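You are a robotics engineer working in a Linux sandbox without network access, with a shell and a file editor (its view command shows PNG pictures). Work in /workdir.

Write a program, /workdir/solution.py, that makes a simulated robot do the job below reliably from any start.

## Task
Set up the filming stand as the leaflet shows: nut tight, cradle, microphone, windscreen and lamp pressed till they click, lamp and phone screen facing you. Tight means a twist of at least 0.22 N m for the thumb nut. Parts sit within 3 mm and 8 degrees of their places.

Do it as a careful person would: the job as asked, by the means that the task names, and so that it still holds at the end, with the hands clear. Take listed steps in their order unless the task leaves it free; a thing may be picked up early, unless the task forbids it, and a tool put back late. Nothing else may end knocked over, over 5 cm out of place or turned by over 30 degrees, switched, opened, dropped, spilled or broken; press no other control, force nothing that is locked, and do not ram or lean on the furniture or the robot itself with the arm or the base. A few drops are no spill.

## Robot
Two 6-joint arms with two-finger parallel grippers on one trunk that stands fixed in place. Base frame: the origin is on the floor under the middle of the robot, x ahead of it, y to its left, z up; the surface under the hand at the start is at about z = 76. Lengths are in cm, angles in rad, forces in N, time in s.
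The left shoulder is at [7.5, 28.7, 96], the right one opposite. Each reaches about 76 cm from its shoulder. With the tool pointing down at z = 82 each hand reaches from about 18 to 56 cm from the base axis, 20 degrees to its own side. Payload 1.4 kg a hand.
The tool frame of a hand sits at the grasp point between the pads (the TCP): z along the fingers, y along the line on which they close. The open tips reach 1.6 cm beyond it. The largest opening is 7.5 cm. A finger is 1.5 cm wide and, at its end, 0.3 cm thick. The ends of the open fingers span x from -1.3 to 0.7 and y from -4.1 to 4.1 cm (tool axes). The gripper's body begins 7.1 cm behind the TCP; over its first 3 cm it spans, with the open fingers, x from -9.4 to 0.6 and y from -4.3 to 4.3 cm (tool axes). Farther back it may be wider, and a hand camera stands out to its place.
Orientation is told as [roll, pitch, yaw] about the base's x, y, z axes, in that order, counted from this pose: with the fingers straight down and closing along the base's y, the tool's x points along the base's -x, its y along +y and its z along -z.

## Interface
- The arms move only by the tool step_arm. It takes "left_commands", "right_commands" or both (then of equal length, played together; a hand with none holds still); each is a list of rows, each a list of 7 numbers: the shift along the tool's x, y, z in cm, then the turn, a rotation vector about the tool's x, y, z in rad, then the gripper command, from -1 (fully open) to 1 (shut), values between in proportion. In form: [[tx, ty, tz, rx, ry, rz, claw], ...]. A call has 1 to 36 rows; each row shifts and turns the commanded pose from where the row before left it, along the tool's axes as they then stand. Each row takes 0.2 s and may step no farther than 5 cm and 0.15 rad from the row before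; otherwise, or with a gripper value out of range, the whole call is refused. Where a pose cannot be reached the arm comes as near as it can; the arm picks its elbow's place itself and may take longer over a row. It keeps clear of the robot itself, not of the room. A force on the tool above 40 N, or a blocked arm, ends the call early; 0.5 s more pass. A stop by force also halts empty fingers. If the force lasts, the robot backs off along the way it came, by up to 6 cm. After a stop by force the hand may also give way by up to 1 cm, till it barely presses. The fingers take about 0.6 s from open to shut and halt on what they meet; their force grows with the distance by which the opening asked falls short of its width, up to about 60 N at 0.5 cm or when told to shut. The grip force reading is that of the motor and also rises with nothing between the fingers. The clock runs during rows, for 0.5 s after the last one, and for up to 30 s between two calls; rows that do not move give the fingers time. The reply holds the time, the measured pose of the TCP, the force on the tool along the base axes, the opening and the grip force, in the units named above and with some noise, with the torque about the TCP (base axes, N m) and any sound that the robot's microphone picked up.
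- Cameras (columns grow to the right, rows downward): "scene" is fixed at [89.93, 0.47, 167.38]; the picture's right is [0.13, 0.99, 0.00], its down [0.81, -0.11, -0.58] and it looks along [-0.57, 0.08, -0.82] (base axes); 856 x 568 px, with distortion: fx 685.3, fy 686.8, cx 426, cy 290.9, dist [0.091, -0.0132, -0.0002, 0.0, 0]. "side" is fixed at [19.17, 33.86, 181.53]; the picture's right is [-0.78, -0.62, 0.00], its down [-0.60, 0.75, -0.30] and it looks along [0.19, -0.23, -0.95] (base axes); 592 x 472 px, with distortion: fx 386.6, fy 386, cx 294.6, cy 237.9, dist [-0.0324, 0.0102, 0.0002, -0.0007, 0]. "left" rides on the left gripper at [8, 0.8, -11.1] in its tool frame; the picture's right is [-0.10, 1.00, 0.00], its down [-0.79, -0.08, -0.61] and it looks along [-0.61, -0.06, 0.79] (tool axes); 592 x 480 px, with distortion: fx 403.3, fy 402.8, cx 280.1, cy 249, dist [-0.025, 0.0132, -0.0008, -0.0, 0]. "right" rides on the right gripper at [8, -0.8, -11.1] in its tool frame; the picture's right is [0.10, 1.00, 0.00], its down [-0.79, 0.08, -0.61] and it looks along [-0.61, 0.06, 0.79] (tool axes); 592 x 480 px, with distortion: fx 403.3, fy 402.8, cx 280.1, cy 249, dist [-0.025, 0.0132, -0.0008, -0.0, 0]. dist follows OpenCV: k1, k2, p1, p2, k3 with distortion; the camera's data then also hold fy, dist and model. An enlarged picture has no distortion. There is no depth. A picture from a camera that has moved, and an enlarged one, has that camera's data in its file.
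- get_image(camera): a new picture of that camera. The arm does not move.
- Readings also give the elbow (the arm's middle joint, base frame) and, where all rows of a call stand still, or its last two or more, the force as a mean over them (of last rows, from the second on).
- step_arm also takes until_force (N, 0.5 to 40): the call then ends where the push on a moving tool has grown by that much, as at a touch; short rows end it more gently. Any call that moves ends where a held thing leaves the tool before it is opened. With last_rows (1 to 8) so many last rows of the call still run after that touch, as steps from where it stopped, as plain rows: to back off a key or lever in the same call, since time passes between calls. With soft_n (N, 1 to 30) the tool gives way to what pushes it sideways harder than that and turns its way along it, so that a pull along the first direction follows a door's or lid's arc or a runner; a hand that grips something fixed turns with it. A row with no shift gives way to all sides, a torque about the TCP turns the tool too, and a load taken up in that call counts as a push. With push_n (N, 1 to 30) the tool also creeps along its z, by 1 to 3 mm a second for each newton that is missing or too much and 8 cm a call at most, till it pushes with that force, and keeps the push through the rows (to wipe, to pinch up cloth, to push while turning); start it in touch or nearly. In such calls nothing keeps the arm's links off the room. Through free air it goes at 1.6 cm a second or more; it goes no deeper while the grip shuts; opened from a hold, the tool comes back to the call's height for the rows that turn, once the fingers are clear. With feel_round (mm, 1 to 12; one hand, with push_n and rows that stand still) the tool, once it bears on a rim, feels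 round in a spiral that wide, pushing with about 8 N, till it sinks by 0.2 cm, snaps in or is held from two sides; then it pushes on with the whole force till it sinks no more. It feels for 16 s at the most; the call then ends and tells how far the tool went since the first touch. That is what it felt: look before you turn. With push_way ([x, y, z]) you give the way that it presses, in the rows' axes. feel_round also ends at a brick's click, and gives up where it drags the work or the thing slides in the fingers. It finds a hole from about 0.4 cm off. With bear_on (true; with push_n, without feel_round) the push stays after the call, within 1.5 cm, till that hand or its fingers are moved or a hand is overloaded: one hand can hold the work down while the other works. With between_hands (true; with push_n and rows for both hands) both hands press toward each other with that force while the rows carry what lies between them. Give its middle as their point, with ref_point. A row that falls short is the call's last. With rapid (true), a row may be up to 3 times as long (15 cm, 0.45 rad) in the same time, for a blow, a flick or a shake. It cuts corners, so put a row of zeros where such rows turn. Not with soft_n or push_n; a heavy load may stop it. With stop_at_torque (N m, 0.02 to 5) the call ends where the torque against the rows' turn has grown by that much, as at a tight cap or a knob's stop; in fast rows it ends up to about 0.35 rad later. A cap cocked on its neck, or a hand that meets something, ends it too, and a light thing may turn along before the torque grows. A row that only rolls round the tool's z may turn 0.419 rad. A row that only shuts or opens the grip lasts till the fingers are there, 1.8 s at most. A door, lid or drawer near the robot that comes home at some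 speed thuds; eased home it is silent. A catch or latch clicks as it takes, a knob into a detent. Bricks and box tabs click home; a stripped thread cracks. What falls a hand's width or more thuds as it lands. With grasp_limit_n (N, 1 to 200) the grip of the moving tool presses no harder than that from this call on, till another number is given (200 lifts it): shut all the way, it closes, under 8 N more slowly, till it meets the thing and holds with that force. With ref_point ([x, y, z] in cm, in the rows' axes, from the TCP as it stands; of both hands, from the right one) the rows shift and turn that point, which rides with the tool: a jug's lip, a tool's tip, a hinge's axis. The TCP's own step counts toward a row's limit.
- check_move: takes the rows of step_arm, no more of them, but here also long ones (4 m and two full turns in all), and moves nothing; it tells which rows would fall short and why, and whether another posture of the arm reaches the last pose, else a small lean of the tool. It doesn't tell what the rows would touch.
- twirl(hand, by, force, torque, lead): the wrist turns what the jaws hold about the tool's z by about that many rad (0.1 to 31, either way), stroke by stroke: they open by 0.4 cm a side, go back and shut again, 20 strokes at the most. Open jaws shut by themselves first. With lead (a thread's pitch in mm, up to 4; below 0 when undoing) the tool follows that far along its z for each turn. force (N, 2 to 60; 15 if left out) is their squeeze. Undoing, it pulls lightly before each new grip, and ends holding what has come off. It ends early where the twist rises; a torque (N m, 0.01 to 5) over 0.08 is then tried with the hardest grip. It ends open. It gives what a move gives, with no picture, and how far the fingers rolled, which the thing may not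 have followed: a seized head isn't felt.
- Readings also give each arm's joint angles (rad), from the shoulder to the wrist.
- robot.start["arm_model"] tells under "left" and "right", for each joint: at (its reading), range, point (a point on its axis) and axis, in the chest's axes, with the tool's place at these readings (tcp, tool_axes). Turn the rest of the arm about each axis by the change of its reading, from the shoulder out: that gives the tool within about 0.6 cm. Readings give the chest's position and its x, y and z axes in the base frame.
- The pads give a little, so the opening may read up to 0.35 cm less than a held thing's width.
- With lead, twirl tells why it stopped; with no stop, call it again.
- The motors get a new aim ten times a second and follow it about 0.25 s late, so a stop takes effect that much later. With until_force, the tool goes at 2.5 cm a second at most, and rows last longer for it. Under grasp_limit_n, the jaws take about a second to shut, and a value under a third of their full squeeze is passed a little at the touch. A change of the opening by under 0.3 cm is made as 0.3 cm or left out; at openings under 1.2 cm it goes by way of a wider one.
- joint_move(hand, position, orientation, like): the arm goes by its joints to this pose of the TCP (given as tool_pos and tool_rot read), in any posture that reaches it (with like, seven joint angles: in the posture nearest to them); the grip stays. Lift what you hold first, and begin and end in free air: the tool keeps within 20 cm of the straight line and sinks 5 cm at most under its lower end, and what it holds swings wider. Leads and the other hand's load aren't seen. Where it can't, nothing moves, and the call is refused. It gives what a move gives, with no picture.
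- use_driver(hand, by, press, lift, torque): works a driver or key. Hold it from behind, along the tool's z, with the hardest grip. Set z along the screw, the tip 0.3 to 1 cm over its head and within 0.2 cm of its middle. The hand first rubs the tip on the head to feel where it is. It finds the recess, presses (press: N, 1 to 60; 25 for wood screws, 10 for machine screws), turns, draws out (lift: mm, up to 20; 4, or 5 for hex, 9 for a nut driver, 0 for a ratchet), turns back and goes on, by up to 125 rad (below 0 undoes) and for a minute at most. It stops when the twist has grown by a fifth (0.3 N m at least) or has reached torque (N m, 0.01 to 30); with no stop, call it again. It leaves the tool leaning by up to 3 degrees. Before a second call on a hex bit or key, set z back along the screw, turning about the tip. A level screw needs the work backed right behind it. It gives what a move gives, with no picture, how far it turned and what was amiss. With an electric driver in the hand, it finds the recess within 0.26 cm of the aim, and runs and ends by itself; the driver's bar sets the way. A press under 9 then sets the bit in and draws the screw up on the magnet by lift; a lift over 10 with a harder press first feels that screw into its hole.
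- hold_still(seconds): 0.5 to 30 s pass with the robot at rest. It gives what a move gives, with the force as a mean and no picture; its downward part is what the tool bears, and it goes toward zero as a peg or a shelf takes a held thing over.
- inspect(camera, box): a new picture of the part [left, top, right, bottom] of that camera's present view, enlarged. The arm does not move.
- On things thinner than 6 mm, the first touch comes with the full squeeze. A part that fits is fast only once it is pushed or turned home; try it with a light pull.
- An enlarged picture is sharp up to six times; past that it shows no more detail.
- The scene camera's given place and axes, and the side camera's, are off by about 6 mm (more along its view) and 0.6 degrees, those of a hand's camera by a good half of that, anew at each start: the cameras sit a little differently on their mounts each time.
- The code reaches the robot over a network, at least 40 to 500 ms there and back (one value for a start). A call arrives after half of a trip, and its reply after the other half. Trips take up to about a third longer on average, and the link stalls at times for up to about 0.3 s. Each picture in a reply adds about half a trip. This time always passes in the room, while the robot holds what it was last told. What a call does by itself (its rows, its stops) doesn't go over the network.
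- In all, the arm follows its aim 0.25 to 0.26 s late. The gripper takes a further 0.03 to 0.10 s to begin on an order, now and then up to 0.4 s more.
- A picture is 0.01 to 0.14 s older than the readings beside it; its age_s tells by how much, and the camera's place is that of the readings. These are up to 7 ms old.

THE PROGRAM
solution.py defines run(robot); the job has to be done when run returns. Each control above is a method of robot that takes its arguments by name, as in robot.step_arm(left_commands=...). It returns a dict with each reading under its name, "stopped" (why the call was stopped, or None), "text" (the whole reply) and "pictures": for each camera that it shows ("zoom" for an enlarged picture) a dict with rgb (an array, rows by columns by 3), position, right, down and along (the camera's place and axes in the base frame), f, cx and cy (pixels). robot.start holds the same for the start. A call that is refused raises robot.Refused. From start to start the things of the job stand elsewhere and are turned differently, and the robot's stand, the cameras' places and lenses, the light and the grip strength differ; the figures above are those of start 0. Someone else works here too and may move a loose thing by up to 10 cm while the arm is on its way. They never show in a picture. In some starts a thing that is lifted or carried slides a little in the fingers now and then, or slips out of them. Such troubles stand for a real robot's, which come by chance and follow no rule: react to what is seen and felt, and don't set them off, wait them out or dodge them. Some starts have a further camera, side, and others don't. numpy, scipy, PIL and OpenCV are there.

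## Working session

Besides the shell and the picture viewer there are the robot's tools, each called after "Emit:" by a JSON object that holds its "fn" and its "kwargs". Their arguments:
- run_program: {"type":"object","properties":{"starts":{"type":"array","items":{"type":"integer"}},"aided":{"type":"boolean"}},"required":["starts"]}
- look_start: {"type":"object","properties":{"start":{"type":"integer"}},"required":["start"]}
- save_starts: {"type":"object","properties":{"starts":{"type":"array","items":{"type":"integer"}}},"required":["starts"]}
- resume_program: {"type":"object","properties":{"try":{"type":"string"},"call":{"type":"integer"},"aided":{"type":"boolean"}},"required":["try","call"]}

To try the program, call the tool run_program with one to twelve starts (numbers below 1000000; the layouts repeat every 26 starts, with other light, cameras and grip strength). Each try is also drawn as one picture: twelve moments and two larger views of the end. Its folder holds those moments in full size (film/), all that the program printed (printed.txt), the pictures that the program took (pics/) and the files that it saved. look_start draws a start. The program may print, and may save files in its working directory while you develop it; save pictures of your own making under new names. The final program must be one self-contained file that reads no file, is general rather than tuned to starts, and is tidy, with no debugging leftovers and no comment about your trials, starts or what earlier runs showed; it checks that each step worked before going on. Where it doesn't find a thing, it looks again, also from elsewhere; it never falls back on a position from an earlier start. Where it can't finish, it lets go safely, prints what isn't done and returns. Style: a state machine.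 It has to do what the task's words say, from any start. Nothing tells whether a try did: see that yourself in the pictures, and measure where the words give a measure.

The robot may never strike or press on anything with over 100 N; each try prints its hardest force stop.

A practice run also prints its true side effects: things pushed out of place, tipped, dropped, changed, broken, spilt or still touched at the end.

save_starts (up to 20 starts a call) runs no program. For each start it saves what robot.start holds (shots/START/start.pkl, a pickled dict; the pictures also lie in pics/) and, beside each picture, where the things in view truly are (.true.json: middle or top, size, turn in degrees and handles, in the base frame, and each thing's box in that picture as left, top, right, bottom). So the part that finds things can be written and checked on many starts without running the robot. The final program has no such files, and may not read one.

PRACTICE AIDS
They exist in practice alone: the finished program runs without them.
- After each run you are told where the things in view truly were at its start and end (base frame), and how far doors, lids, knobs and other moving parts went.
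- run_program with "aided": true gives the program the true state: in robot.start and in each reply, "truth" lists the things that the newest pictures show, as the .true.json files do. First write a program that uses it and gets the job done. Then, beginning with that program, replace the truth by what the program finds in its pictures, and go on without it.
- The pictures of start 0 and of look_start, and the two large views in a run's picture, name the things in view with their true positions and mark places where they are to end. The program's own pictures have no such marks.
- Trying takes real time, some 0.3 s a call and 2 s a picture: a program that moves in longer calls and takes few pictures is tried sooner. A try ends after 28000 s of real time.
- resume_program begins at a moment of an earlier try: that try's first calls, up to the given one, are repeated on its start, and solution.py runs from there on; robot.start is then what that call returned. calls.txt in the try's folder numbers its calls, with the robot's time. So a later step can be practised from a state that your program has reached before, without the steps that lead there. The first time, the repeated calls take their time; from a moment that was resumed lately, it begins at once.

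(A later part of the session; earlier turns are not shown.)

```bash
cd /workdir; ls -R runs/004_start1; cat runs/004_start1/calls.txt; cat runs/004_start1/printed.txt | head -20; python3 - <<'E'
import json,glob,pickle
import numpy as np
for s in range(26):
    T={}
    for f in glob.glob(f'shots/{s}/pics/*.true.json'):
        for t in json.load(open(f))['things']: T[t['name']]=t
    d=pickle.load(open(f'shots/{s}/start.pkl','rb'))
    b=T['filming stand work board']
    print(s,'board',b['centre'],b['yaw'],b['size'],'cams',list(d['pictures']),d['pictures']['scene']['position'], d['chest position'], d['left_tool_pos'],d['right_tool_pos'])
    print('    ',' | '.join(f"{n.split()[-1]} {np.round(np.array(t['centre'])-np.array([b['centre'][0],b['centre'][1],0]),1).tolist()} {t['yaw']:.0f} t{t['tilt']}" for n,t in sorted(T.items()) if 'board' not in n))
E
```

```text
runs/004_start1:
calls.txt
film
film.png
pics
printed.txt
solution.py

runs/004_start1/film:
00_0s.png
01_0s.png
02_0s.png
03_0s.png
04_0s.png
05_0s.png
06_4s.png
07_4s.png
08_4s.png
09_4s.png
10_4s.png
11_4s.png

runs/004_start1/pics:
000_left.json
000_left.png
000_right.json
000_right.png
000_scene.json
000_scene.png
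000_side.json
000_side.png
001_zoom.json
001_zoom.png
002_zoom.json
002_zoom.png
003_zoom.json
003_zoom.png
004_zoom.json
004_zoom.png
005_zoom.json
005_zoom.png
008_left.json
008_left.png
1 0.1 s inspect
2 0.1 s inspect
3 0.2 s inspect
4 0.3 s inspect
5 0.4 s inspect
6 1.8 s step_arm
7 3.9 s step_arm
8 4.0 s get_image
5.35 times; it has an f, cx and cy of its own
{'position': array([ 18.06,   2.76, 181.94]), 'right': array([-0.1428, -0.9898,  0.    ]), 'down': array([-0.9792,  0.1413, -0.1456]), 'along': array([ 0.1441, -0.0208, -0.9893]), 'f': 2393.6, 'cx': 320.4, 'cy': 980.6, 'age_s': 0.094} (476, 592, 3)
clock: 1.8
left_tool_pos: [26.91, 4.5, 102.01]
left_tool_rot: [-0.005, -0.016, -0.005]
left_wrist_force: [-1.8, 1.9, -1.3]
left_ft_torque: [0.01, -0.02, -0.03]
left_grip_width: 7.51
left_grasp_force: 0.0
left_joint angles: [0.792, 0.346, 0.0, 1.257, 1.525, 1.578, 0.789]
left_elbow: [13.72, 22.19, 120.79]
left hand out of reach, approached as far as the arm can: row 4 (row 4: joint 4 at its end (1 is at the shoulder); short by 1.2 cm and 0.0 rad)
right_tool_pos: [31.29, -23.72, 103.07]
right_tool_rot: [0.009, -0.004, 0.0]
right_wrist_force: [-2.1, -1.1, -1.5]
right_ft_torque: [0.0, -0.01, -0.01]
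right_grip_width: 7.51
right_grasp_force: 0.0
right_joint angles: [0.204, 0.133, 0.0, 1.482, 1.524, 1.564, 0.204]
right_elbow: [11.39, -28.88, 122.19]
0 board [42.0, 10.0, 78.0] -90.0 [86.0, 34.0, 4.1] cams ['scene', 'right', 'left', 'side'] [ 89.93   0.47 167.38] [0.01, -0.0, 95.97] [25.85, 9.15, 99.04] [29.12, -15.97, 99.09]
     bar [-12.0, -1.0, 78.4] -90 t0 | foot [5.0, 0.0, 82.6] -90 t0 | windscreen [-9.7, 28.5, 78.9] -63 t0 | microphone [0.3, 17.5, 77.9] 114 t90 | cradle [4.8, -17.5, 77.7] 170 t90 | phone [7.5, -32.0, 84.2] 0 t0 | remote [8.0, -39.2, 77.5] 6 t0 | lamp [7.0, 30.0, 87.6] -90 t0 | nut [13.0, -19.8, 77.6] 160 t0
1 board [42.0, 5.0, 78.0] -90.0 [86.0, 34.0, 4.1] cams ['scene', 'right', 'left', 'side'] [ 12.38  78.58 140.86] [0.01, 0.0, 95.99] [27.04, 4.32, 99.23] [31.42, -23.68, 99.13]
     bar [-12.0, -1.0, 78.4] -90 t0 | foot [5.0, 0.0, 82.6] -90 t0 | windscreen [-11.0, 26.3, 78.9] -55 t0 | microphone [3.0, 22.9, 77.9] 15 t90 | cradle [-11.6, -31.4, 77.7] -86 t90 | phone [7.5, -32.0, 84.2] 0 t0 | remote [-3.5, -32.2, 77.5] -168 t0 | lamp [7.0, 30.0, 87.6] -90 t0 | nut [2.1, -24.3, 77.6] 135 t0
2 board [42.0, 10.0, 78.0] -90.0 [86.0, 34.0, 4.1] cams ['scene', 'right', 'left', 'side'] [ 63.68 -54.1  157.33] [0.02, 0.0, 96.01] [31.09, 12.62, 99.14] [28.94, -16.39, 99.16]
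     bar [-12.0, -1.0, 78.4] -90 t0 | foot [5.0, 0.0, 82.6] -90 t0 | windscreen [-2.8, 32.0, 78.9] -86 t0 | leaflet [30.0, 0.0, 89.3] -90 t0 | microphone [-6.9, 23.4, 77.9] -85 t90 | cradle [0.7, -41.6, 77.7] -106 t90 | phone [7.5, -32.0, 84.2] 0 t0 | remote [-8.5, -35.1, 77.5] 113 t0 | lamp [7.0, 30.0, 87.6] -90 t0 | nut [11.9, -17.9, 77.6] -17 t0
3 board [42.0, 0.0, 78.0] -90.0 [86.0, 34.0, 4.1] cams ['scene', 'right', 'left', 'side'] [116.87 -65.6  166.29] [0.0, -0.01, 96.01] [27.31, 2.52, 99.25] [29.0, -30.88, 99.04]
     bar [-12.0, -1.0, 78.4] -90 t0 | foot [5.0, 0.0, 82.6] -90 t0 | windscreen [-10.8, 29.3, 78.9] -19 t0 | microphone [3.3, 19.4, 77.9] 104 t90 | cradle [0.3, -41.0, 77.7] 93 t90 | phone [7.5, -32.0, 84.2] 0 t0 | remote [-8.8, -37.8, 77.5] 22 t0 | lamp [7.0, 30.0, 87.6] -90 t0 | nut [15.0, -9.1, 77.6] -57 t0
4 board [47.0, 10.0, 78.0] -90.0 [86.0, 34.0, 4.1] cams ['scene', 'right', 'left', 'side'] [ 80.8   66.9  146.44] [-0.01, 0.01, 96.0] [30.45, 13.67, 99.17] [29.18, -16.19, 99.22]
     bar [-12.0, -1.0, 78.4] -90 t0 | foot [5.0, 0.0, 82.6] -90 t0 | windscreen [-8.4, 29.5, 78.9] 104 t0 | microphone [-4.8, 22.5, 77.9] 3 t90 | cradle [6.9, -25.4, 77.7] 62 t90 | phone [7.5, -32.0, 84.2] 0 t0 | remote [-1.5, -33.2, 77.5] -74 t0 | lamp [7.0, 30.0, 87.6] -90 t0 | nut [-12.1, -26.1, 77.6] -174 t0
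5 board [37.0, 15.0, 78.0] -90.0 [86.0, 34.0, 4.1] cams ['scene', 'right', 'left', 'side'] [135.22  41.11 161.68] [-0.01, 0.02, 96.01] [30.65, 13.47, 99.15] [29.7, -14.84, 99.12]
     bar [-12.0, -1.0, 78.4] -90 t0 | foot [5.0, 0.0, 82.6] -90 t0 | windscreen [-3.9, 25.3, 78.9] 150 t0 | leaflet [30.0, 0.0, 89.3] -90 t0 | microphone [0.5, 16.6, 77.9] 27 t90 | cradle [2.8, -24.1, 77.7] 60 t90 | phone [7.5, -32.0, 84.2] 0 t0 | remote [8.3, -38.3, 77.5] 42 t0 | lamp [7.0, 30.0, 87.6] -90 t0 | nut [-14.1, -34.4, 77.6] -106 t0
6 board [42.0, -5.0, 78.0] -90.0 [86.0, 34.0, 4.1] cams ['scene', 'right', 'left', 'side'] [ 93.96   3.74 156.5 ] [-0.0, 0.01, 96.0] [27.25, 2.28, 99.26] [30.2, -25.27, 99.11]
     bar [-12.0, -1.0, 78.4] -90 t0 | foot [5.0, 0.0, 82.6] -90 t0 | windscreen [-14.3, 26.7, 78.9] -177 t0 | microphone [1.9, 16.9, 77.9] 79 t90 | cradle [11.0, -18.5, 77.7] 84 t90 | phone [7.5, -32.0, 84.2] 0 t0 | remote [-10.8, -31.6, 77.5] -76 t0 | lamp [7.0, 30.0, 87.6] -90 t0 | nut [-12.2, -20.1, 77.6] 100 t0
7 board [47.0, 5.0, 78.0] -90.0 [86.0, 34.0, 4.1] cams ['scene', 'right', 'left', 'side'] [ 86.07 -40.17 152.73] [0.01, -0.02, 95.99] [26.61, 6.07, 99.17] [31.15, -24.01, 99.14]
     bar [-12.0, -1.0, 78.4] -90 t0 | foot [5.0, 0.0, 82.6] -90 t0 | windscreen [-6.6, 26.9, 78.9] -109 t0 | microphone [-7.7, 21.2, 77.9] -80 t90 | cradle [0.0, -23.3, 77.7] -99 t90 | phone [7.5, -32.0, 84.2] 0 t0 | remote [-2.4, -34.0, 77.5] -147 t0 | lamp [7.0, 30.0, 87.6] -90 t0 | nut [-9.4, -21.4, 77.6] 39 t0
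8 board [42.0, 15.0, 78.0] -90.0 [86.0, 34.0, 4.1] cams ['scene', 'right', 'left', 'side'] [-42.62 -72.3  209.58] [0.01, 0.0, 95.99] [28.95, 16.54, 99.14] [26.39, -7.3, 99.18]
     bar [-12.0, -1.0, 78.4] -90 t0 | foot [5.0, 0.0, 82.6] -90 t0 | windscreen [-14.3, 30.4, 78.9] -96 t0 | leaflet [30.0, 0.0, 89.3] -90 t0 | microphone [1.5, 21.9, 77.9] -97 t90 | cradle [-3.3, -27.3, 77.7] -173 t90 | phone [7.5, -32.0, 84.2] 0 t0 | remote [-7.9, -35.3, 77.5] 178 t0 | lamp [7.0, 30.0, 87.6] -90 t0 | nut [15.5, -22.2, 77.6] 165 t0
9 board [47.0, 5.0, 78.0] -90.0 [86.0, 34.0, 4.1] cams ['scene', 'right', 'left', 'side'] [ 59.21 -54.06 167.  ] [0.01, -0.01, 96.01] [26.33, 7.65, 99.18] [25.88, -21.04, 103.31]
     bar [-12.0, -1.0, 78.4] -90 t0 | foot [5.0, 0.0, 82.6] -90 t0 | windscreen [-9.7, 25.7, 78.9] 72 t0 | microphone [-1.3, 27.5, 77.9] -137 t90 | cradle [10.4, -40.0, 77.7] 12 t90 | phone [7.5, -32.0, 84.2] 0 t0 | remote [16.3, -33.1, 77.5] 18 t0 | lamp [7.0, 30.0, 87.6] -90 t0 | nut [-10.3, -20.8, 77.6] -14 t0
10 board [52.0, 0.0, 78.0] -90.0 [86.0, 34.0, 4.1] cams ['scene', 'right', 'left', 'side'] [ 24.28  66.27 146.93] [-0.01, -0.01, 96.01] [27.28, 2.49, 99.25] [31.67, -23.32, 101.55]
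     bar [-12.0, -1.0, 78.4] -90 t0 | foot [5.0, 0.0, 82.6] -90 t0 | windscreen [-6.6, 32.3, 78.9] 119 t0 | microphone [-9.9, 19.6, 77.9] -175 t90 | cradle [1.7, -24.9, 77.7] 103 t90 | phone [7.5, -32.0, 84.2] 0 t0 | remote [-1.7, -37.6, 77.5] -171 t0 | lamp [7.0, 30.0, 87.6] -90 t0 | nut [-11.4, -22.4, 77.6] -38 t0
11 board [52.0, 5.0, 78.0] -90.0 [86.0, 34.0, 4.1] cams ['scene', 'right', 'left', 'side'] [107.42  -2.95 152.59] [0.0, 0.01, 95.98] [26.76, 5.87, 99.21] [29.15, -16.26, 99.19]
     bar [-12.0, -1.0, 78.4] -90 t0 | foot [5.0, 0.0, 82.6] -90 t0 | windscreen [-14.3, 28.6, 78.9] 109 t0 | microphone [-1.5, 23.9, 77.9] -86 t90 | cradle [-16.9, -21.1, 77.7] 103 t90 | phone [7.5, -32.0, 84.2] 0 t0 | remote [-10.8, -35.4, 77.5] 116 t0 | lamp [7.0, 30.0, 87.6] -90 t0 | nut [-9.1, -18.7, 77.6] -57 t0
12 board [42.0, 5.0, 78.0] -90.0 [86.0, 34.0, 4.1] cams ['scene', 'right', 'left', 'side'] [ 94.3  -42.2  146.53] [-0.0, -0.01, 96.01] [27.28, 2.67, 99.25] [31.68, -23.35, 99.15]
     bar [-12.0, -1.0, 78.4] -90 t0 | foot [5.0, 0.0, 82.6] -90 t0 | windscreen [-3.0, 23.5, 78.9] 164 t0 | microphone [-8.6, 22.5, 77.9] 167 t90 | cradle [-13.7, -27.3, 77.7] 110 t90 | phone [7.5, -32.0, 84.2] 0 t0 | remote [11.4, -36.9, 77.5] -12 t0 | lamp [7.0, 30.0, 87.6] -90 t0 | nut [1.3, -25.1, 77.6] -139 t0
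13 board [42.0, 10.0, 78.0] -90.0 [86.0, 34.0, 4.1] cams ['scene', 'right', 'left', 'side'] [108.05  10.4  137.64] [0.01, 0.02, 96.0] [30.01, 14.19, 99.19] [25.97, -8.68, 99.07]
     bar [-12.0, -1.0, 78.4] -90 t0 | foot [5.0, 0.0, 82.6] -90 t0 | windscreen [-14.1, 29.1, 78.9] 116 t0 | leaflet [30.0, 0.0, 89.3] -90 t0 | microphone [1.3, 15.2, 77.9] -129 t90 | cradle [12.7, -13.8, 77.7] -9 t90 | phone [7.5, -32.0, 84.2] 0 t0 | remote [-3.5, -34.1, 77.5] 124 t0 | lamp [7.0, 30.0, 87.6] -90 t0 | nut [3.5, -14.9, 77.6] 159 t0
14 board [52.0, 0.0, 78.0] -90.0 [86.0, 34.0, 4.1] cams ['scene', 'right', 'left', 'side'] [102.95 -47.32 136.74] [-0.0, -0.01, 96.01] [26.63, 6.5, 99.19] [31.94, -23.0, 99.13]
     bar [-12.0, -1.0, 78.4] -90 t0 | foot [5.0, 0.0, 82.6] -90 t0 | windscreen [-5.3, 24.6, 78.9] -100 t0 | microphone [-1.0, 15.4, 78.0] -42 t90 | cradle [-11.8, -22.7, 77.7] 24 t90 | phone [7.5, -32.0, 84.2] 0 t0 | remote [-1.8, -34.9, 77.5] -74 t0 | lamp [7.0, 30.0, 87.6] -90 t0 | nut [-1.0, -17.7, 77.6] 56 t0
15 board [47.0, 0.0, 78.0] -90.0 [86.0, 34.0, 4.1] cams ['scene', 'right', 'left', 'side'] [ 91.28 -11.42 169.2 ] [-0.01, 0.01, 96.0] [26.89, 5.17, 99.26] [29.36, -26.21, 99.09]
     bar [-12.0, -1.0, 78.4] -90 t0 | foot [5.0, 0.0, 82.6] -90 t0 | windscreen [-11.8, 24.7, 78.9] 177 t0 | microphone [-0.2, 21.9, 77.9] -20 t90 | cradle [-13.8, -27.6, 77.7] -158 t90 | phone [7.5, -32.0, 84.2] 0 t0 | remote [7.5, -38.6, 77.5] -71 t0 | lamp [7.0, 30.0, 87.6] -90 t0 | nut [6.0, -21.9, 77.6] 39 t0
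16 board [47.0, 10.0, 78.0] -90.0 [86.0, 34.0, 4.1] cams ['scene', 'right', 'left', 'side'] [ 92.42   5.25 169.63] [0.01, -0.0, 95.98] [25.39, 9.64, 101.41] [29.16, -16.14, 102.88]
     bar [-12.0, -1.0, 78.4] -90 t0 | foot [5.0, 0.0, 82.6] -90 t0 | windscreen [-9.0, 26.4, 78.9] -91 t0 | microphone [1.5, 17.7, 77.9] 103 t90 | cradle [-17.9, -11.3, 77.3] 92 t62 | phone [7.5, -32.0, 84.2] 0 t0 | remote [9.2, -38.5, 77.5] -128 t0 | lamp [7.0, 30.0, 87.6] -90 t0 | nut [14.8, -17.4, 77.6] -28 t0
17 board [47.0, 10.0, 78.0] -90.0 [86.0, 34.0, 4.1] cams ['scene', 'right', 'left', 'side'] [ 54.22  69.11 157.41] [-0.01, -0.0, 95.99] [26.17, 8.1, 99.15] [28.41, -17.39, 102.89]
     bar [-12.0, -1.0, 78.4] -90 t0 | foot [5.0, 0.0, 82.6] -90 t0 | windscreen [-2.5, 27.8, 78.9] 47 t0 | microphone [2.8, 15.3, 77.9] -19 t90 | cradle [-10.5, -21.3, 77.7] -163 t90 | phone [7.5, -32.0, 84.2] 0 t0 | remote [-4.0, -37.3, 77.5] -1 t0 | lamp [7.0, 30.0, 87.6] -90 t0 | nut [8.4, -13.6, 77.6] -69 t0
18 board [37.0, 0.0, 78.0] -90.0 [86.0, 34.0, 4.1] cams ['scene', 'right', 'left', 'side'] [ 85.03  11.85 167.95] [0.02, -0.0, 96.0] [27.08, 1.36, 99.38] [27.4, -28.34, 99.09]
     bar [-12.0, -1.0, 78.4] -90 t0 | foot [5.0, 0.0, 82.6] -90 t0 | windscreen [-4.1, 27.1, 78.9] -124 t0 | leaflet [30.0, 0.0, 89.3] -90 t0 | microphone [2.4, 23.1, 77.9] -73 t90 | cradle [-10.5, -24.6, 77.7] 176 t90 | phone [7.5, -32.0, 84.2] 0 t0 | remote [10.9, -39.3, 77.5] 81 t0 | lamp [7.0, 30.0, 87.6] -90 t0 | nut [-4.8, -13.0, 77.6] 107 t0
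19 board [47.0, -5.0, 78.0] -90.0 [86.0, 34.0, 4.1] cams ['scene', 'right', 'left', 'side'] [ 90.9  -55.41 192.51] [-0.01, 0.0, 96.01] [27.2, 0.26, 99.41] [30.84, -24.51, 99.11]
     bar [-12.0, -1.0, 78.4] -90 t0 | foot [5.0, 0.0, 82.6] -90 t0 | windscreen [-11.5, 32.0, 78.9] -173 t0 | microphone [0.4, 20.8, 78.1] 31 t97 | cradle [3.3, -18.4, 77.7] -71 t90 | phone [7.5, -32.0, 84.2] 0 t0 | remote [-1.1, -33.0, 77.5] -96 t0 | lamp [7.0, 30.0, 87.6] -90 t0 | nut [-16.5, -25.4, 77.6] 128 t0
20 board [42.0, 0.0, 78.0] -90.0 [86.0, 34.0, 4.1] cams ['scene', 'right', 'left', 'side'] [ 91.7  -42.8  141.77] [-0.01, -0.01, 95.99] [27.31, 2.21, 99.23] [32.24, -29.32, 99.16]
     bar [-12.0, -1.0, 78.4] -90 t0 | foot [5.0, 0.0, 82.6] -90 t0 | windscreen [-8.3, 24.0, 78.9] -73 t0 | microphone [1.9, 22.8, 77.9] -20 t90 | cradle [3.0, -20.1, 77.7] -153 t90 | phone [7.5, -32.0, 84.2] 0 t0 | remote [-10.5, -28.9, 77.5] -79 t0 | lamp [7.0, 30.0, 87.6] -90 t0 | nut [10.9, -25.6, 77.6] -54 t0
21 board [52.0, 5.0, 78.0] -90.0 [86.0, 34.0, 4.1] cams ['scene', 'right', 'left', 'side'] [ 68.2  -67.94 159.52] [-0.01, 0.0, 96.0] [26.49, 7.08, 99.19] [23.46, -49.21, 98.99]Traceback (most recent call last):
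  File "<stdin>", line 10, in <module>
  File "<stdin>", line 10, in <genexpr>
KeyError: 'yaw'
```

View /workdir/runs/004_start1/pics/001_zoom.png

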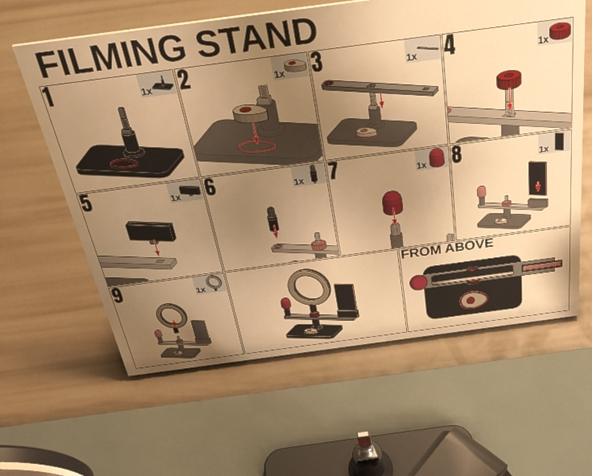

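View /workdir/runs/004_start1/pics/008_left.png

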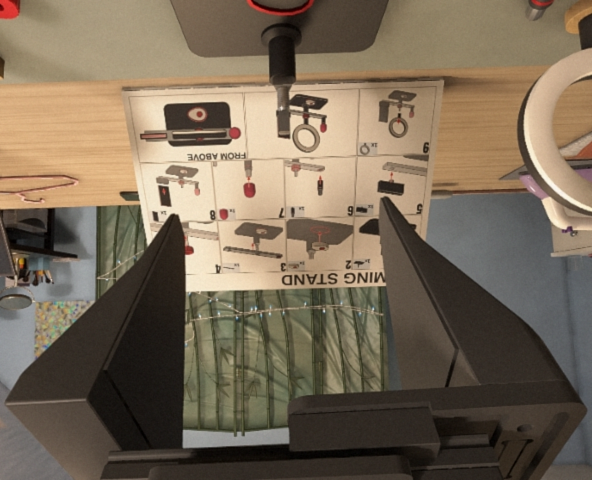

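```bash
cd /workdir; python3 - <<'E'
import json,glob,pickle
import numpy as np
for s in range(21,26):
    T={}
    for f in glob.glob(f'shots/{s}/pics/*.true.json'):
        for t in json.load(open(f))['things']: T[t['name']]=t
    d=pickle.load(open(f'shots/{s}/start.pkl','rb'))
    b=T['filming stand work board']
    print(s,'board',b['centre'],b['yaw'],b['size'],'cams',list(d['pictures']),d['pictures']['scene']['position'], d['chest position'], d['left_tool_pos'],d['right_tool_pos'])
    print('    ',' | '.join(f"{n.split()[-1]} {np.round(np.array(t['centre'])-np.array([b['centre'][0],b['centre'][1],0]),1).tolist()} {t.get('yaw')} t{t.get('tilt')}" if 'centre' in t else str(t) for n,t in sorted(T.items()) if 'board' not in n))
for t in json.load(open('shots/2/pics/000_side.true.json'))['things']+json.load(open('shots/2/pics/000_scene.true.json'))['things']:
    if 'leaf' in t['name']: print(t)
E
```

```text
21 board [52.0, 5.0, 78.0] -90.0 [86.0, 34.0, 4.1] cams ['scene', 'right', 'left', 'side'] [ 68.2  -67.94 159.52] [-0.01, 0.0, 96.0] [26.49, 7.08, 99.19] [23.46, -49.21, 98.99]
     bar [-12.0, -1.0, 78.4] -90.0 t0 | t-shirt [-1.6, -75.4, 80.1] None tNone | foot [5.0, 0.0, 82.6] -90.0 t0 | windscreen [-11.3, 26.9, 78.9] -52.0 t0 | microphone [-1.2, 26.1, 77.9] -179.0 t90 | cradle [-8.1, -21.5, 77.7] -99.0 t90 | phone [7.5, -32.0, 84.2] 0.0 t0 | remote [-7.4, -37.9, 77.5] -21.0 t0 | lamp [7.0, 30.0, 87.6] -90.0 t0 | nut [4.9, -41.2, 77.6] -137.0 t0
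22 board [42.0, -5.0, 78.0] -90.0 [86.0, 34.0, 4.1] cams ['scene', 'right', 'left', 'side'] [ 76.29 -57.58 148.63] [0.01, -0.01, 96.0] [27.09, -0.98, 99.31] [29.35, -26.18, 101.22]
     bar [-12.0, -1.0, 78.4] -90.0 t0 | foot [5.0, 0.0, 82.6] -90.0 t0 | windscreen [-7.9, 32.1, 78.9] -147.0 t0 | microphone [4.3, 17.4, 77.9] 127.0 t90 | cradle [-11.7, -19.6, 77.7] -16.0 t90 | phone [7.5, -32.0, 84.2] 0.0 t0 | remote [-4.7, -34.4, 77.5] -131.0 t0 | lamp [7.0, 30.0, 87.6] -90.0 t0 | nut [11.3, -21.2, 77.6] -19.0 t0
23 board [42.0, -5.0, 78.0] -90.0 [86.0, 34.0, 4.1] cams ['scene', 'right', 'left', 'side'] [-39.83  78.23 210.59] [0.01, -0.01, 95.99] [27.33, 2.13, 99.29] [27.35, -28.33, 99.04]
     bar [-12.0, -1.0, 78.4] -90.0 t0 | foot [5.0, 0.0, 82.6] -90.0 t0 | windscreen [-5.8, 23.9, 78.9] 10.0 t0 | microphone [-9.7, 19.0, 77.9] -63.0 t90 | cradle [12.1, -22.8, 77.7] -95.0 t90 | phone [7.5, -32.0, 84.2] 0.0 t0 | remote [-1.6, -34.1, 77.5] 21.0 t0 | lamp [7.0, 30.0, 87.6] -90.0 t0 | nut [-11.7, -33.4, 77.6] -40.0 t0
24 board [37.0, 0.0, 78.0] -90.0 [86.0, 34.0, 4.1] cams ['scene', 'right', 'left', 'side'] [ 84.92 -50.94 140.55] [-0.01, -0.02, 95.98] [27.09, 3.94, 99.24] [26.77, -28.87, 99.07]
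     bar [-12.0, -1.0, 78.4] -90.0 t0 | foot [5.0, 0.0, 82.6] -90.0 t0 | windscreen [-6.5, 32.3, 78.9] 21.0 t0 | leaflet [30.0, 0.0, 89.3] -90.0 t0 | microphone [3.0, 21.9, 77.9] -82.0 t90 | cradle [-6.9, -26.0, 77.7] 150.0 t90 | phone [7.5, -32.0, 84.2] 0.0 t0 | remote [-3.3, -35.5, 77.5] 49.0 t0 | lamp [7.0, 30.0, 87.6] -90.0 t0 | nut [1.2, -16.2, 77.6] -135.0 t0
25 board [37.0, 15.0, 78.0] -90.0 [86.0, 34.0, 4.1] cams ['scene', 'right', 'left', 'side'] [ 84.82  31.79 158.22] [-0.01, -0.01, 96.0] [34.81, 23.22, 99.22] [30.57, -13.04, 99.15]
     bar [-12.0, -1.0, 78.4] -90.0 t0 | foot [5.0, 0.0, 82.6] -90.0 t0 | windscreen [-10.5, 25.5, 78.9] 174.0 t0 | leaflet [30.0, 0.0, 89.3] -90.0 t0 | microphone [2.5, 21.7, 77.9] -139.0 t90 | cradle [-8.2, -22.2, 77.7] -110.0 t90 | phone [7.5, -32.0, 84.2] 0.0 t0 | remote [-3.0, -32.5, 77.5] -176.0 t0 | lamp [7.0, 30.0, 87.6] -90.0 t0 | nut [3.2, -24.9, 77.6] 127.0 t0
{'name': 'leaflet', 'centre': [72.0, 10.0, 89.3], 'size': [42.0, 19.3, 26.5], 'yaw': -90.0, 'tilt': 0, 'foot_top_z': [76.0, 102.5], 'box': [270, 99, 409, 247]}
{'name': 'leaflet', 'centre': [72.0, 10.0, 89.3], 'size': [42.0, 19.3, 26.5], 'yaw': -90.0, 'tilt': 0, 'foot_top_z': [76.0, 102.5], 'box': [552, 189, 787, 505]}
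```

```bash
cd /workdir; cat > solution.py <<'E'
import numpy as np
from scipy.spatial.transform import Rotation as Rot
R0=np.diag([-1.,1,-1])
def run(robot):
    r=robot.step_arm(left_commands=[[0,0,0,0,-0.1,0,-1]]*6)
    r=robot.step_arm(left_commands=[[-1,0,1.0,0,0,0,-1]]*10)
    print(r['text'])
    r=robot.get_image(camera='left')
    cam=r['pictures']['left']
    print({k:v for k,v in cam.items() if k!='rgb'})
    for y in range(0,300,100):
        for x in range(60,500,110):
            robot.inspect(camera='left',box=[x,y,x+150,y+120])
E
```

```text
(no output)
```

Emit:
{"fn": "run_program", "kwargs": {"starts": [1]}}

```text
start 1: the program ran to its end; ended at 6 s after 15 calls; force stops 0; side effects: none; picture: runs/005_start1/film.png
truly, at the start (base frame, cm): shutter remote middle [38.5, -27.2, 77.5], turned -168.0 degrees; cross bar middle [30.0, 4.0, 78.4], turned -90.0 degrees; pink phone middle [49.5, -27.0, 84.2], turned 0.0 degrees; thumb nut middle [44.1, -19.3, 77.6], turned 135.0 degrees; phone cradle middle [30.4, -26.4, 77.7], turned -86.0 degrees; microphone middle [45.0, 27.9, 77.9], turned 15.0 degrees; foam windscreen middle [31.0, 31.3, 78.9], turned -55.0 degrees; small ring lamp middle [49.0, 35.0, 87.6], turned -90.0 degrees; filming stand work board middle [42.0, 5.0, 78.0], turned -90.0 degrees; filming stand foot middle [47.0, 5.0, 82.6], turned -90.0 degrees
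truly, at the end (base frame, cm): shutter remote middle [38.5, -27.2, 77.5], turned -168.0 degrees; cross bar middle [30.0, 4.0, 78.4], turned -90.0 degrees; pink phone middle [49.5, -27.0, 84.2], turned 0.0 degrees; thumb nut middle [44.1, -19.3, 77.6], turned 135.0 degrees; phone cradle middle [30.4, -26.4, 77.7], turned -86.0 degrees; microphone middle [45.0, 27.9, 77.9], turned 15.0 degrees; foam windscreen middle [31.0, 31.3, 78.9], turned -55.0 degrees; small ring lamp middle [49.0, 35.0, 87.6], turned -90.0 degrees; filming stand foot middle [47.0, 5.0, 82.6], turned -90.0 degrees; filming stand work board middle [42.0, 5.0, 78.0], turned -90.0 degrees; leaflet middle [72.0, 5.0, 89.3], turned -90.0 degrees
clock: 4.5
left_tool_pos: [40.49, 4.54, 96.73]
left_tool_rot: [0.007, -0.607, -0.007]
left_wrist_force: [-2.6, 2.7, -1.4]
left_ft_torque: [0.01, 0.0, 0.02]
left_grip_width: 7.51
left_grasp_force: 0.1
left_joint angles: [0.73, 0.302, 0.0, 1.578, 0.787, 1.963, 0.628]
left_elbow: [13.31, 23.41, 121.2]
right_tool_pos: [31.43, -23.69, 99.13]
right_tool_rot: [0.007, 0.0, 0.0]
right_wrist_force: [1.1, -0.1, -0.2]
right_ft_torque: [-0.01, 0.02, -0.01]
right_grip_width: 7.51
right_grasp_force: 0.0
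right_joint angles: [0.204, 0.122, 0.0, 1.651, 1.367, 1.564, 0.204]
right_elbow: [11.09, -28.92, 122.19]
left joints allow a turn about the tool's z of: [2.793, -1.396]
chest position: [0.01, 0.0, 95.99]
chest axes: [[1.0, 0.0, 0.0], [0.0, 1.0, 0.0], [0.0, 0.0, 1.0]]
{'position': array([ 27.68,   5.2 , 101.15]), 'right': array([0.0822, 0.9947, 0.0608]), 'down': array([ 0.2972, -0.0827,  0.9512]), 'along': array([ 0.9513, -0.0601, -0.3023]), 'f': 403.3, 'cx': 280.1, 'cy': 249.0, 'fy': 402.8, 'dist': array([-0.025 ,  0.0132, -0.0008, -0.    ,  0.    ]), 'model': 'radial', 'age_s': 0.024}
```

```bash
cd /workdir; ls runs/005_start1/pics/*.png; cat > mont.py <<'E'
import sys,cv2,numpy as np
# usage: mont.py out cols scale [rot] files...
out,cols,scale=sys.argv[1],int(sys.argv[2]),float(sys.argv[3])
fs=sys.argv[4:]
rot=False
if fs[0]=='rot': rot=True; fs=fs[1:]
ims=[cv2.imread(f) for f in fs]
if rot: ims=[cv2.rotate(i,cv2.ROTATE_180) for i in ims]
ims=[cv2.resize(i,None,fx=scale,fy=scale,interpolation=cv2.INTER_AREA if scale<1 else cv2.INTER_CUBIC) for i in ims]
h=max(i.shape[0] for i in ims);w=max(i.shape[1] for i in ims)
rows=(len(ims)+cols-1)//cols
M=np.zeros((rows*h,cols*w,3),np.uint8)
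for k,(i,f) in enumerate(zip(ims,fs)):
    i=i.copy();cv2.putText(i,f.split('/')[-1][:-4],(3,14),cv2.FONT_HERSHEY_SIMPLEX,0.45,(0,255,255),1)
    M[k//cols*h:k//cols*h+i.shape[0],k%cols*w:k%cols*w+i.shape[1]]=i
cv2.imwrite(out,M)
E
mkdir -p v; python3 mont.py v/a.png 3 1 rot $(ls -r runs/005_start1/pics/*zoom.png | sed -n '1,3p;5,7p'); python3 mont.py v/b.png 3 1 rot $(ls -r runs/005_start1/pics/*zoom.png | sed -n '9,11p') runs/005_start1/pics/003_left.png
```

```text
runs/005_start1/pics/000_left.png
runs/005_start1/pics/000_right.png
runs/005_start1/pics/000_scene.png
runs/005_start1/pics/000_side.png
runs/005_start1/pics/003_left.png
runs/005_start1/pics/004_zoom.png
runs/005_start1/pics/005_zoom.png
runs/005_start1/pics/006_zoom.png
runs/005_start1/pics/007_zoom.png
runs/005_start1/pics/008_zoom.png
runs/005_start1/pics/009_zoom.png
runs/005_start1/pics/010_zoom.png
runs/005_start1/pics/012_zoom.png
runs/005_start1/pics/013_zoom.png
runs/005_start1/pics/014_zoom.png
runs/005_start1/pics/015_zoom.png
runs/005_start1/pics/016_zoom.png
```

View /workdir/v/a.png

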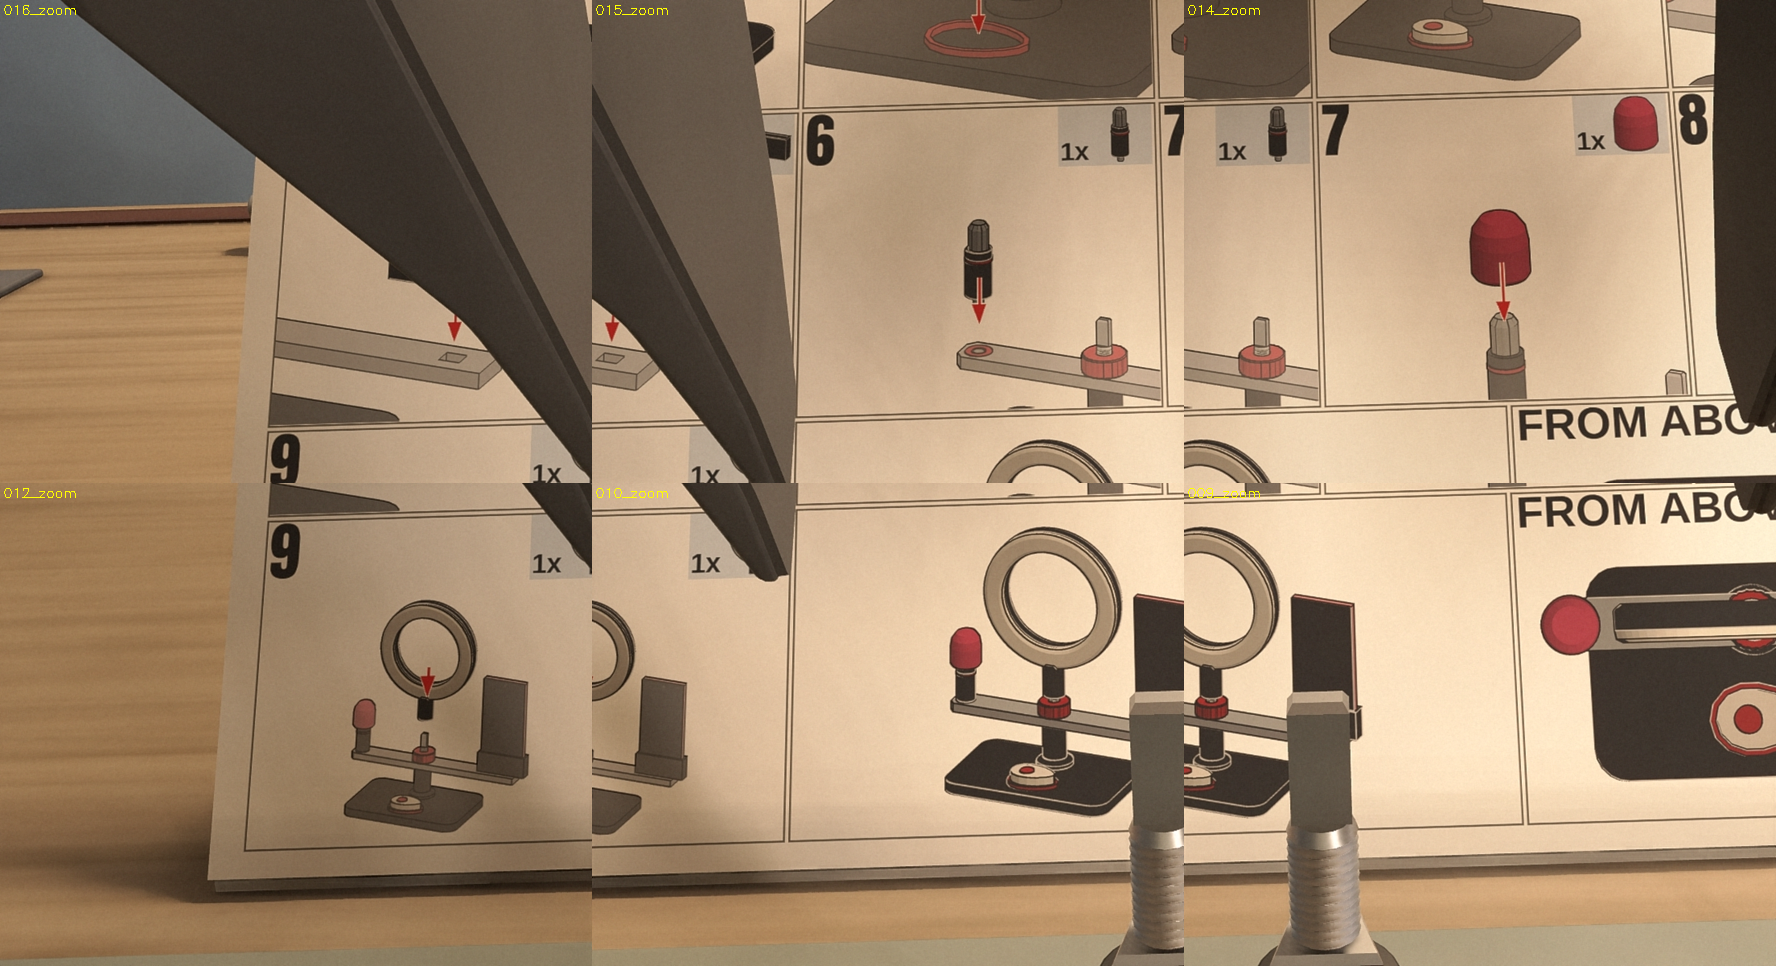

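View /workdir/v/b.png

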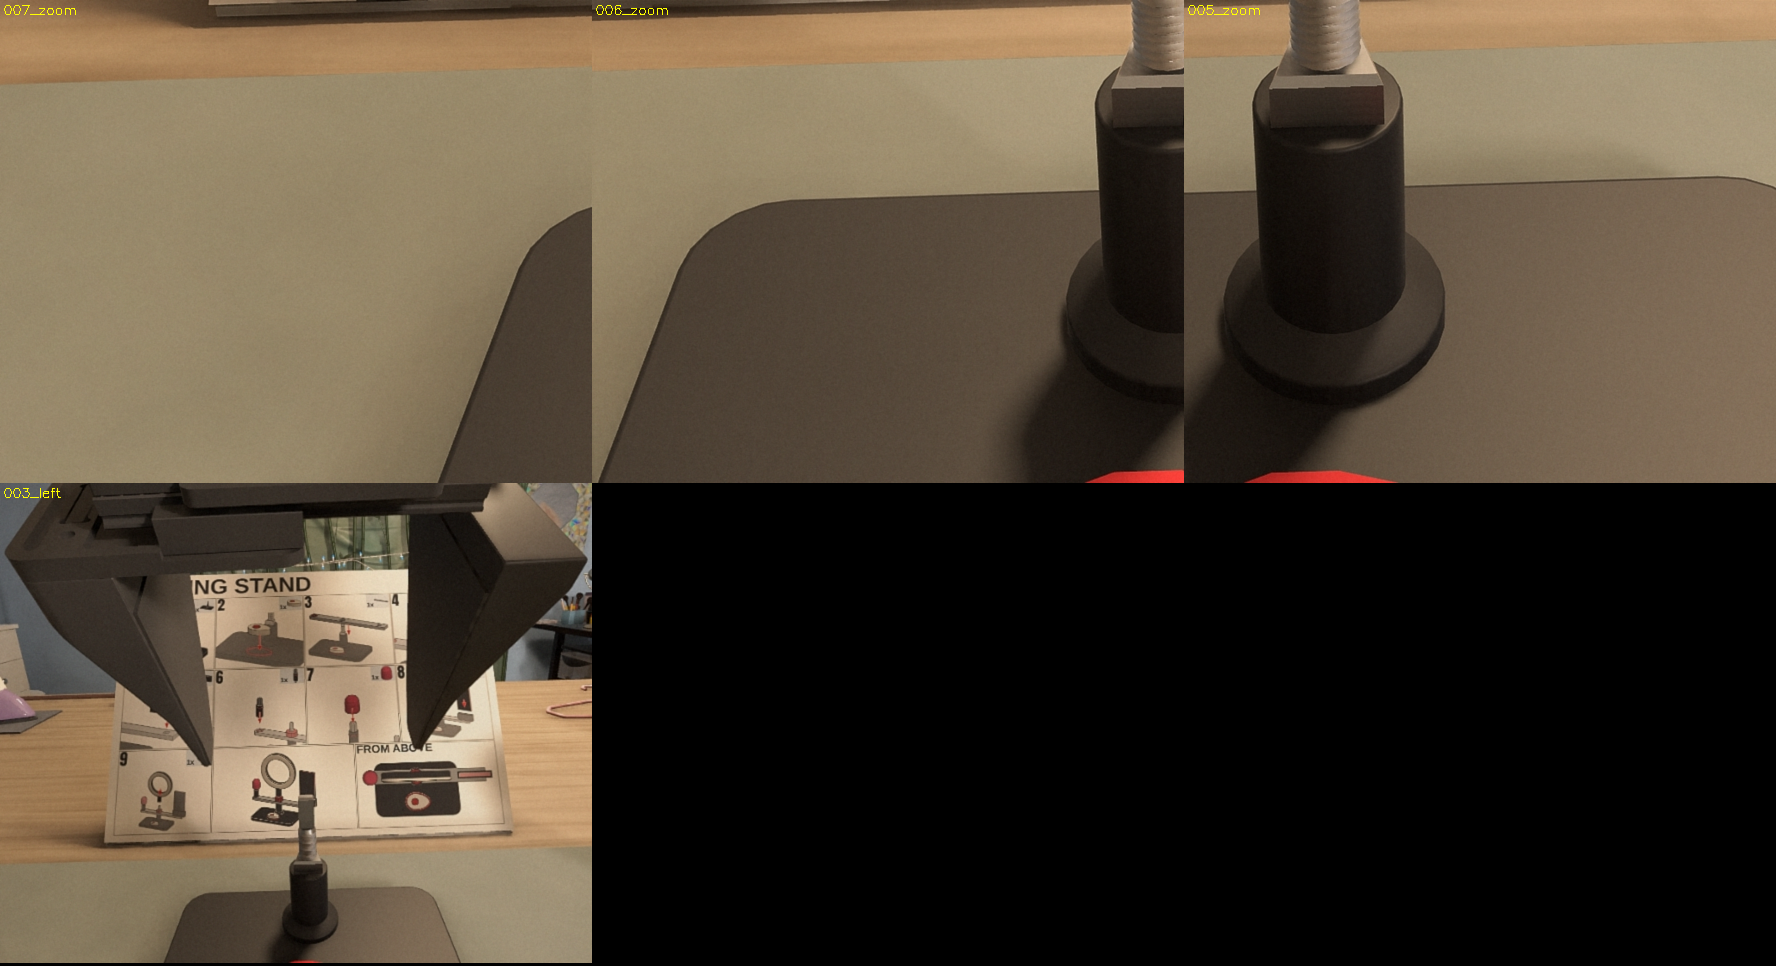

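```bash
cd /workdir; mkdir -p src; cat > src/kin.py <<'E'
import math
import numpy as np
import cv2
from scipy.spatial.transform import Rotation

TOOL_DOWN = np.diag([-1.0, 1.0, -1.0])
X, Y, Z = np.eye(3)


def rot(vector):
    """Rotation matrix of a rotation vector."""
    return cv2.Rodrigues(np.asarray(vector, float))[0]


def rotvec(matrix):
    return Rotation.from_matrix(matrix).as_rotvec()


def pose(position=(0, 0, 0), rotation=None):
    T = np.eye(4)
    T[:3, 3] = position
    if rotation is not None:
        T[:3, :3] = rotation
    return T


def inv(T):
    return pose(-T[:3, :3].T @ T[:3, 3], T[:3, :3].T)


def apply(T, points):
    return np.asarray(points, float) @ T[:3, :3].T + T[:3, 3]


def unit(v):
    v = np.asarray(v, float)
    return v / np.maximum(np.linalg.norm(v, axis=-1, keepdims=True), 1e-12)


def wrap(angle):
    return (angle + math.pi) % (2 * math.pi) - math.pi


def tool_axes(heading=0.0, lean=0.0, roll=0.0):
    """Tool that leans from straight down toward the heading and is then rolled about its z (degrees)."""
    return rot(Z * math.radians(heading)) @ rot(-Y * math.radians(lean)) @ TOOL_DOWN @ rot(Z * math.radians(roll))


class Chain:
    """Kinematics of one arm, from the robot's own arm model."""
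    USED = [0, 1, 3, 4, 5, 6]

    def __init__(self, model, chest):
        self.zero = np.array(model['at'])[self.USED]
        self.limits = np.array(model['range'])[self.USED]
        self.points = np.array(model['point'])[self.USED] + chest
        self.axes = unit(np.array(model['axis'])[self.USED])
        u, _, vt = np.linalg.svd(np.array(model['tool_axes']).T)
        self.tool = pose(np.array(model['tcp']) + chest, u @ vt)
        a, b = self.axes[4:]
        s = np.linalg.lstsq(np.c_[a, -b], self.points[5] - self.points[4], rcond=None)[0]
        self.wrist = self.points[4] + s[0] * a
        self.wrist_in_tool = apply(inv(self.tool), self.wrist)

    def links(self, q):
        """The motion of each link from the model's posture."""
        T, out = np.eye(4), []
        for point, axis, turn in zip(self.points, self.axes, q - self.zero):
            R = rot(axis * turn)
            T = T @ pose(point - R @ point, R)
            out.append(T)
        return out

    def forward(self, q):
        return self.links(q)[-1] @ self.tool

    def inverse(self, T):
        """Joint angles for a tool pose (elbow up, arm forward), or None out of reach."""
        p, w = self.points, self.axes
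        normal = w[1]
        radial = np.cross(normal, Z)
        flat = lambda v: complex(v @ radial, -v[2])
        wrist = apply(T, self.wrist_in_tool) - p[0]
        swing = wrap(math.atan2(wrist[1], wrist[0]) - math.atan2(radial[1], radial[0]))
        back = rot(-Z * swing)
        wrist, R = back @ wrist + p[0], back @ T[:3, :3] @ self.tool[:3, :3].T
        roll_axis = R @ w[5]
        along = self.tool[:3, 2] @ w[5]
        pitch = np.angle(flat(roll_axis * along) / flat(self.wrist - p[3]))
        reach = flat(wrist - p[1]) - flat(self.wrist - p[3]) * np.exp(1j * pitch)
        upper, fore = flat(p[2] - p[1]), flat(p[3] - p[2])
        c = (abs(reach) ** 2 - abs(upper) ** 2 - abs(fore) ** 2) / (2 * abs(upper) * abs(fore))
        if abs(c) > 0.995:
            return None
        elbow = math.acos(c) - np.angle(fore / upper)
        shoulder = np.angle(reach / (upper + fore * np.exp(1j * elbow)))
        R = rot(-normal * pitch) @ R
        v = R @ w[5]
        yaw = math.atan2(np.cross(w[5], v) @ w[4], w[5] @ v)
        roll = rotvec(rot(-w[4] * yaw) @ R) @ w[5]
        q = self.zero + [swing * w[0][2], shoulder, elbow, pitch - shoulder - elbow, yaw, roll]
        middle = self.limits.mean(1)
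        return middle + wrap(q - middle)

    def margin(self, T):
        """How far the pose keeps the joints from their ends and the elbow from straight (rad)."""
        q = self.inverse(T)
        if q is None:
            return -1.0
        room = np.minimum(q - self.limits[:, 0], self.limits[:, 1] - q)
        return float(min(room.min(), 0.6 * (q[2] - 0.25)))
E
cat > t1.py <<'E'
import sys;sys.path.insert(0,'src')
from kin import *
import pickle
for s in [0,1,5,21]:
  d=pickle.load(open(f'shots/{s}/start.pkl','rb'))
  for h in ['left','right']:
    c=Chain(d['arm_model'][h],np.array(d['chest position']))
    print(s,h,c.points[0],c.wrist_in_tool.round(2),np.linalg.norm(c.points[2]-c.points[1]),np.linalg.norm(c.points[3]-c.points[2]),np.linalg.norm(c.wrist-c.points[3]))
    rng=np.random.default_rng(0)
    e=[]
    for i in range(200):
        q=np.array([rng.uniform(-1,1),rng.uniform(0,1.2),rng.uniform(.5,1.8),rng.uniform(-1,1.3),rng.uniform(.3,2.8),rng.uniform(-2,2)])
        q2=c.inverse(c.forward(q))
        e.append(np.abs(q2-q).max() if q2 is not None else 9)
    print(np.percentile(e,[50,90,100]))
up=c.points[2]-c.points[1];fo=c.points[3]-c.points[2]
print(np.arccos(unit(up)@unit(fo)),c.zero)
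d=pickle.load(open(f'shots/1/start.pkl','rb'));c=Chain(d['arm_model']['left'],np.array(d['chest position']))
print(c.forward(np.array([0.73, 0.302, 1.578, 0.787, 1.963, 0.628])))
E
python3 t1.py
```

```text
0 left [ 6.01 30.   91.88] [ -4.4   -0.   -16.63] 26.400268938024098 25.224555496579125 7.396234670018886
[0.00037398 0.00061397 0.00140298]
0 right [  6.01 -30.    91.88] [ -4.4   -0.   -16.63] 26.405262733023513 25.223808197811834 7.396327199115938
[0.00060789 0.00109335 0.00209367]
1 left [ 6.01 30.   91.9 ] [ -4.39   0.   -16.63] 26.401251864258256 25.221490836189677 7.396652486519564
[0.0004025  0.00053532 0.00075876]
1 right [  6.01 -30.    91.9 ] [ -4.4   -0.   -16.63] 26.396933534030047 25.22579830253148 7.396728424032771
[0.0004768  0.00059591 0.00080333]
5 left [ 5.99 30.02 91.92] [ -4.4    0.   -16.64] 26.40457914832198 25.221843707389837 7.395395246963266
[0.00070803 0.00091059 0.00131629]
5 right [  5.99 -29.98  91.92] [-4.400e+00  1.000e-02 -1.663e+01] 26.40477608312556 25.21846347420874 7.40466674647598
[0.00066573 0.00094477 0.00193288]
21 left [ 5.99 30.   91.91] [ -4.4    0.   -16.63] 26.406107248134848 25.218584417052433 7.399035710343202
[0.00027552 0.00074032 0.00185446]
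21 right [  5.99 -30.    91.91] [ -4.4   -0.   -16.64] 26.39583300447251 25.225504950347375 7.395834898110431
[0.00074523 0.00102411 0.00183076]
1.478783141573694 [-0.71384  0.0651   1.71897  1.35106  1.58266 -0.71087]
[[-8.21872081e-01  3.83695595e-03  5.69659162e-01  4.04837502e+01]
 [ 6.83430430e-03  9.99971764e-01  3.12480937e-03  4.48034439e+00]
 [-5.69631087e-01  6.46141764e-03 -8.21875097e-01  9.67054135e+01]
 [ 0.00000000e+00  0.00000000e+00  0.00000000e+00  1.00000000e+00]]
```

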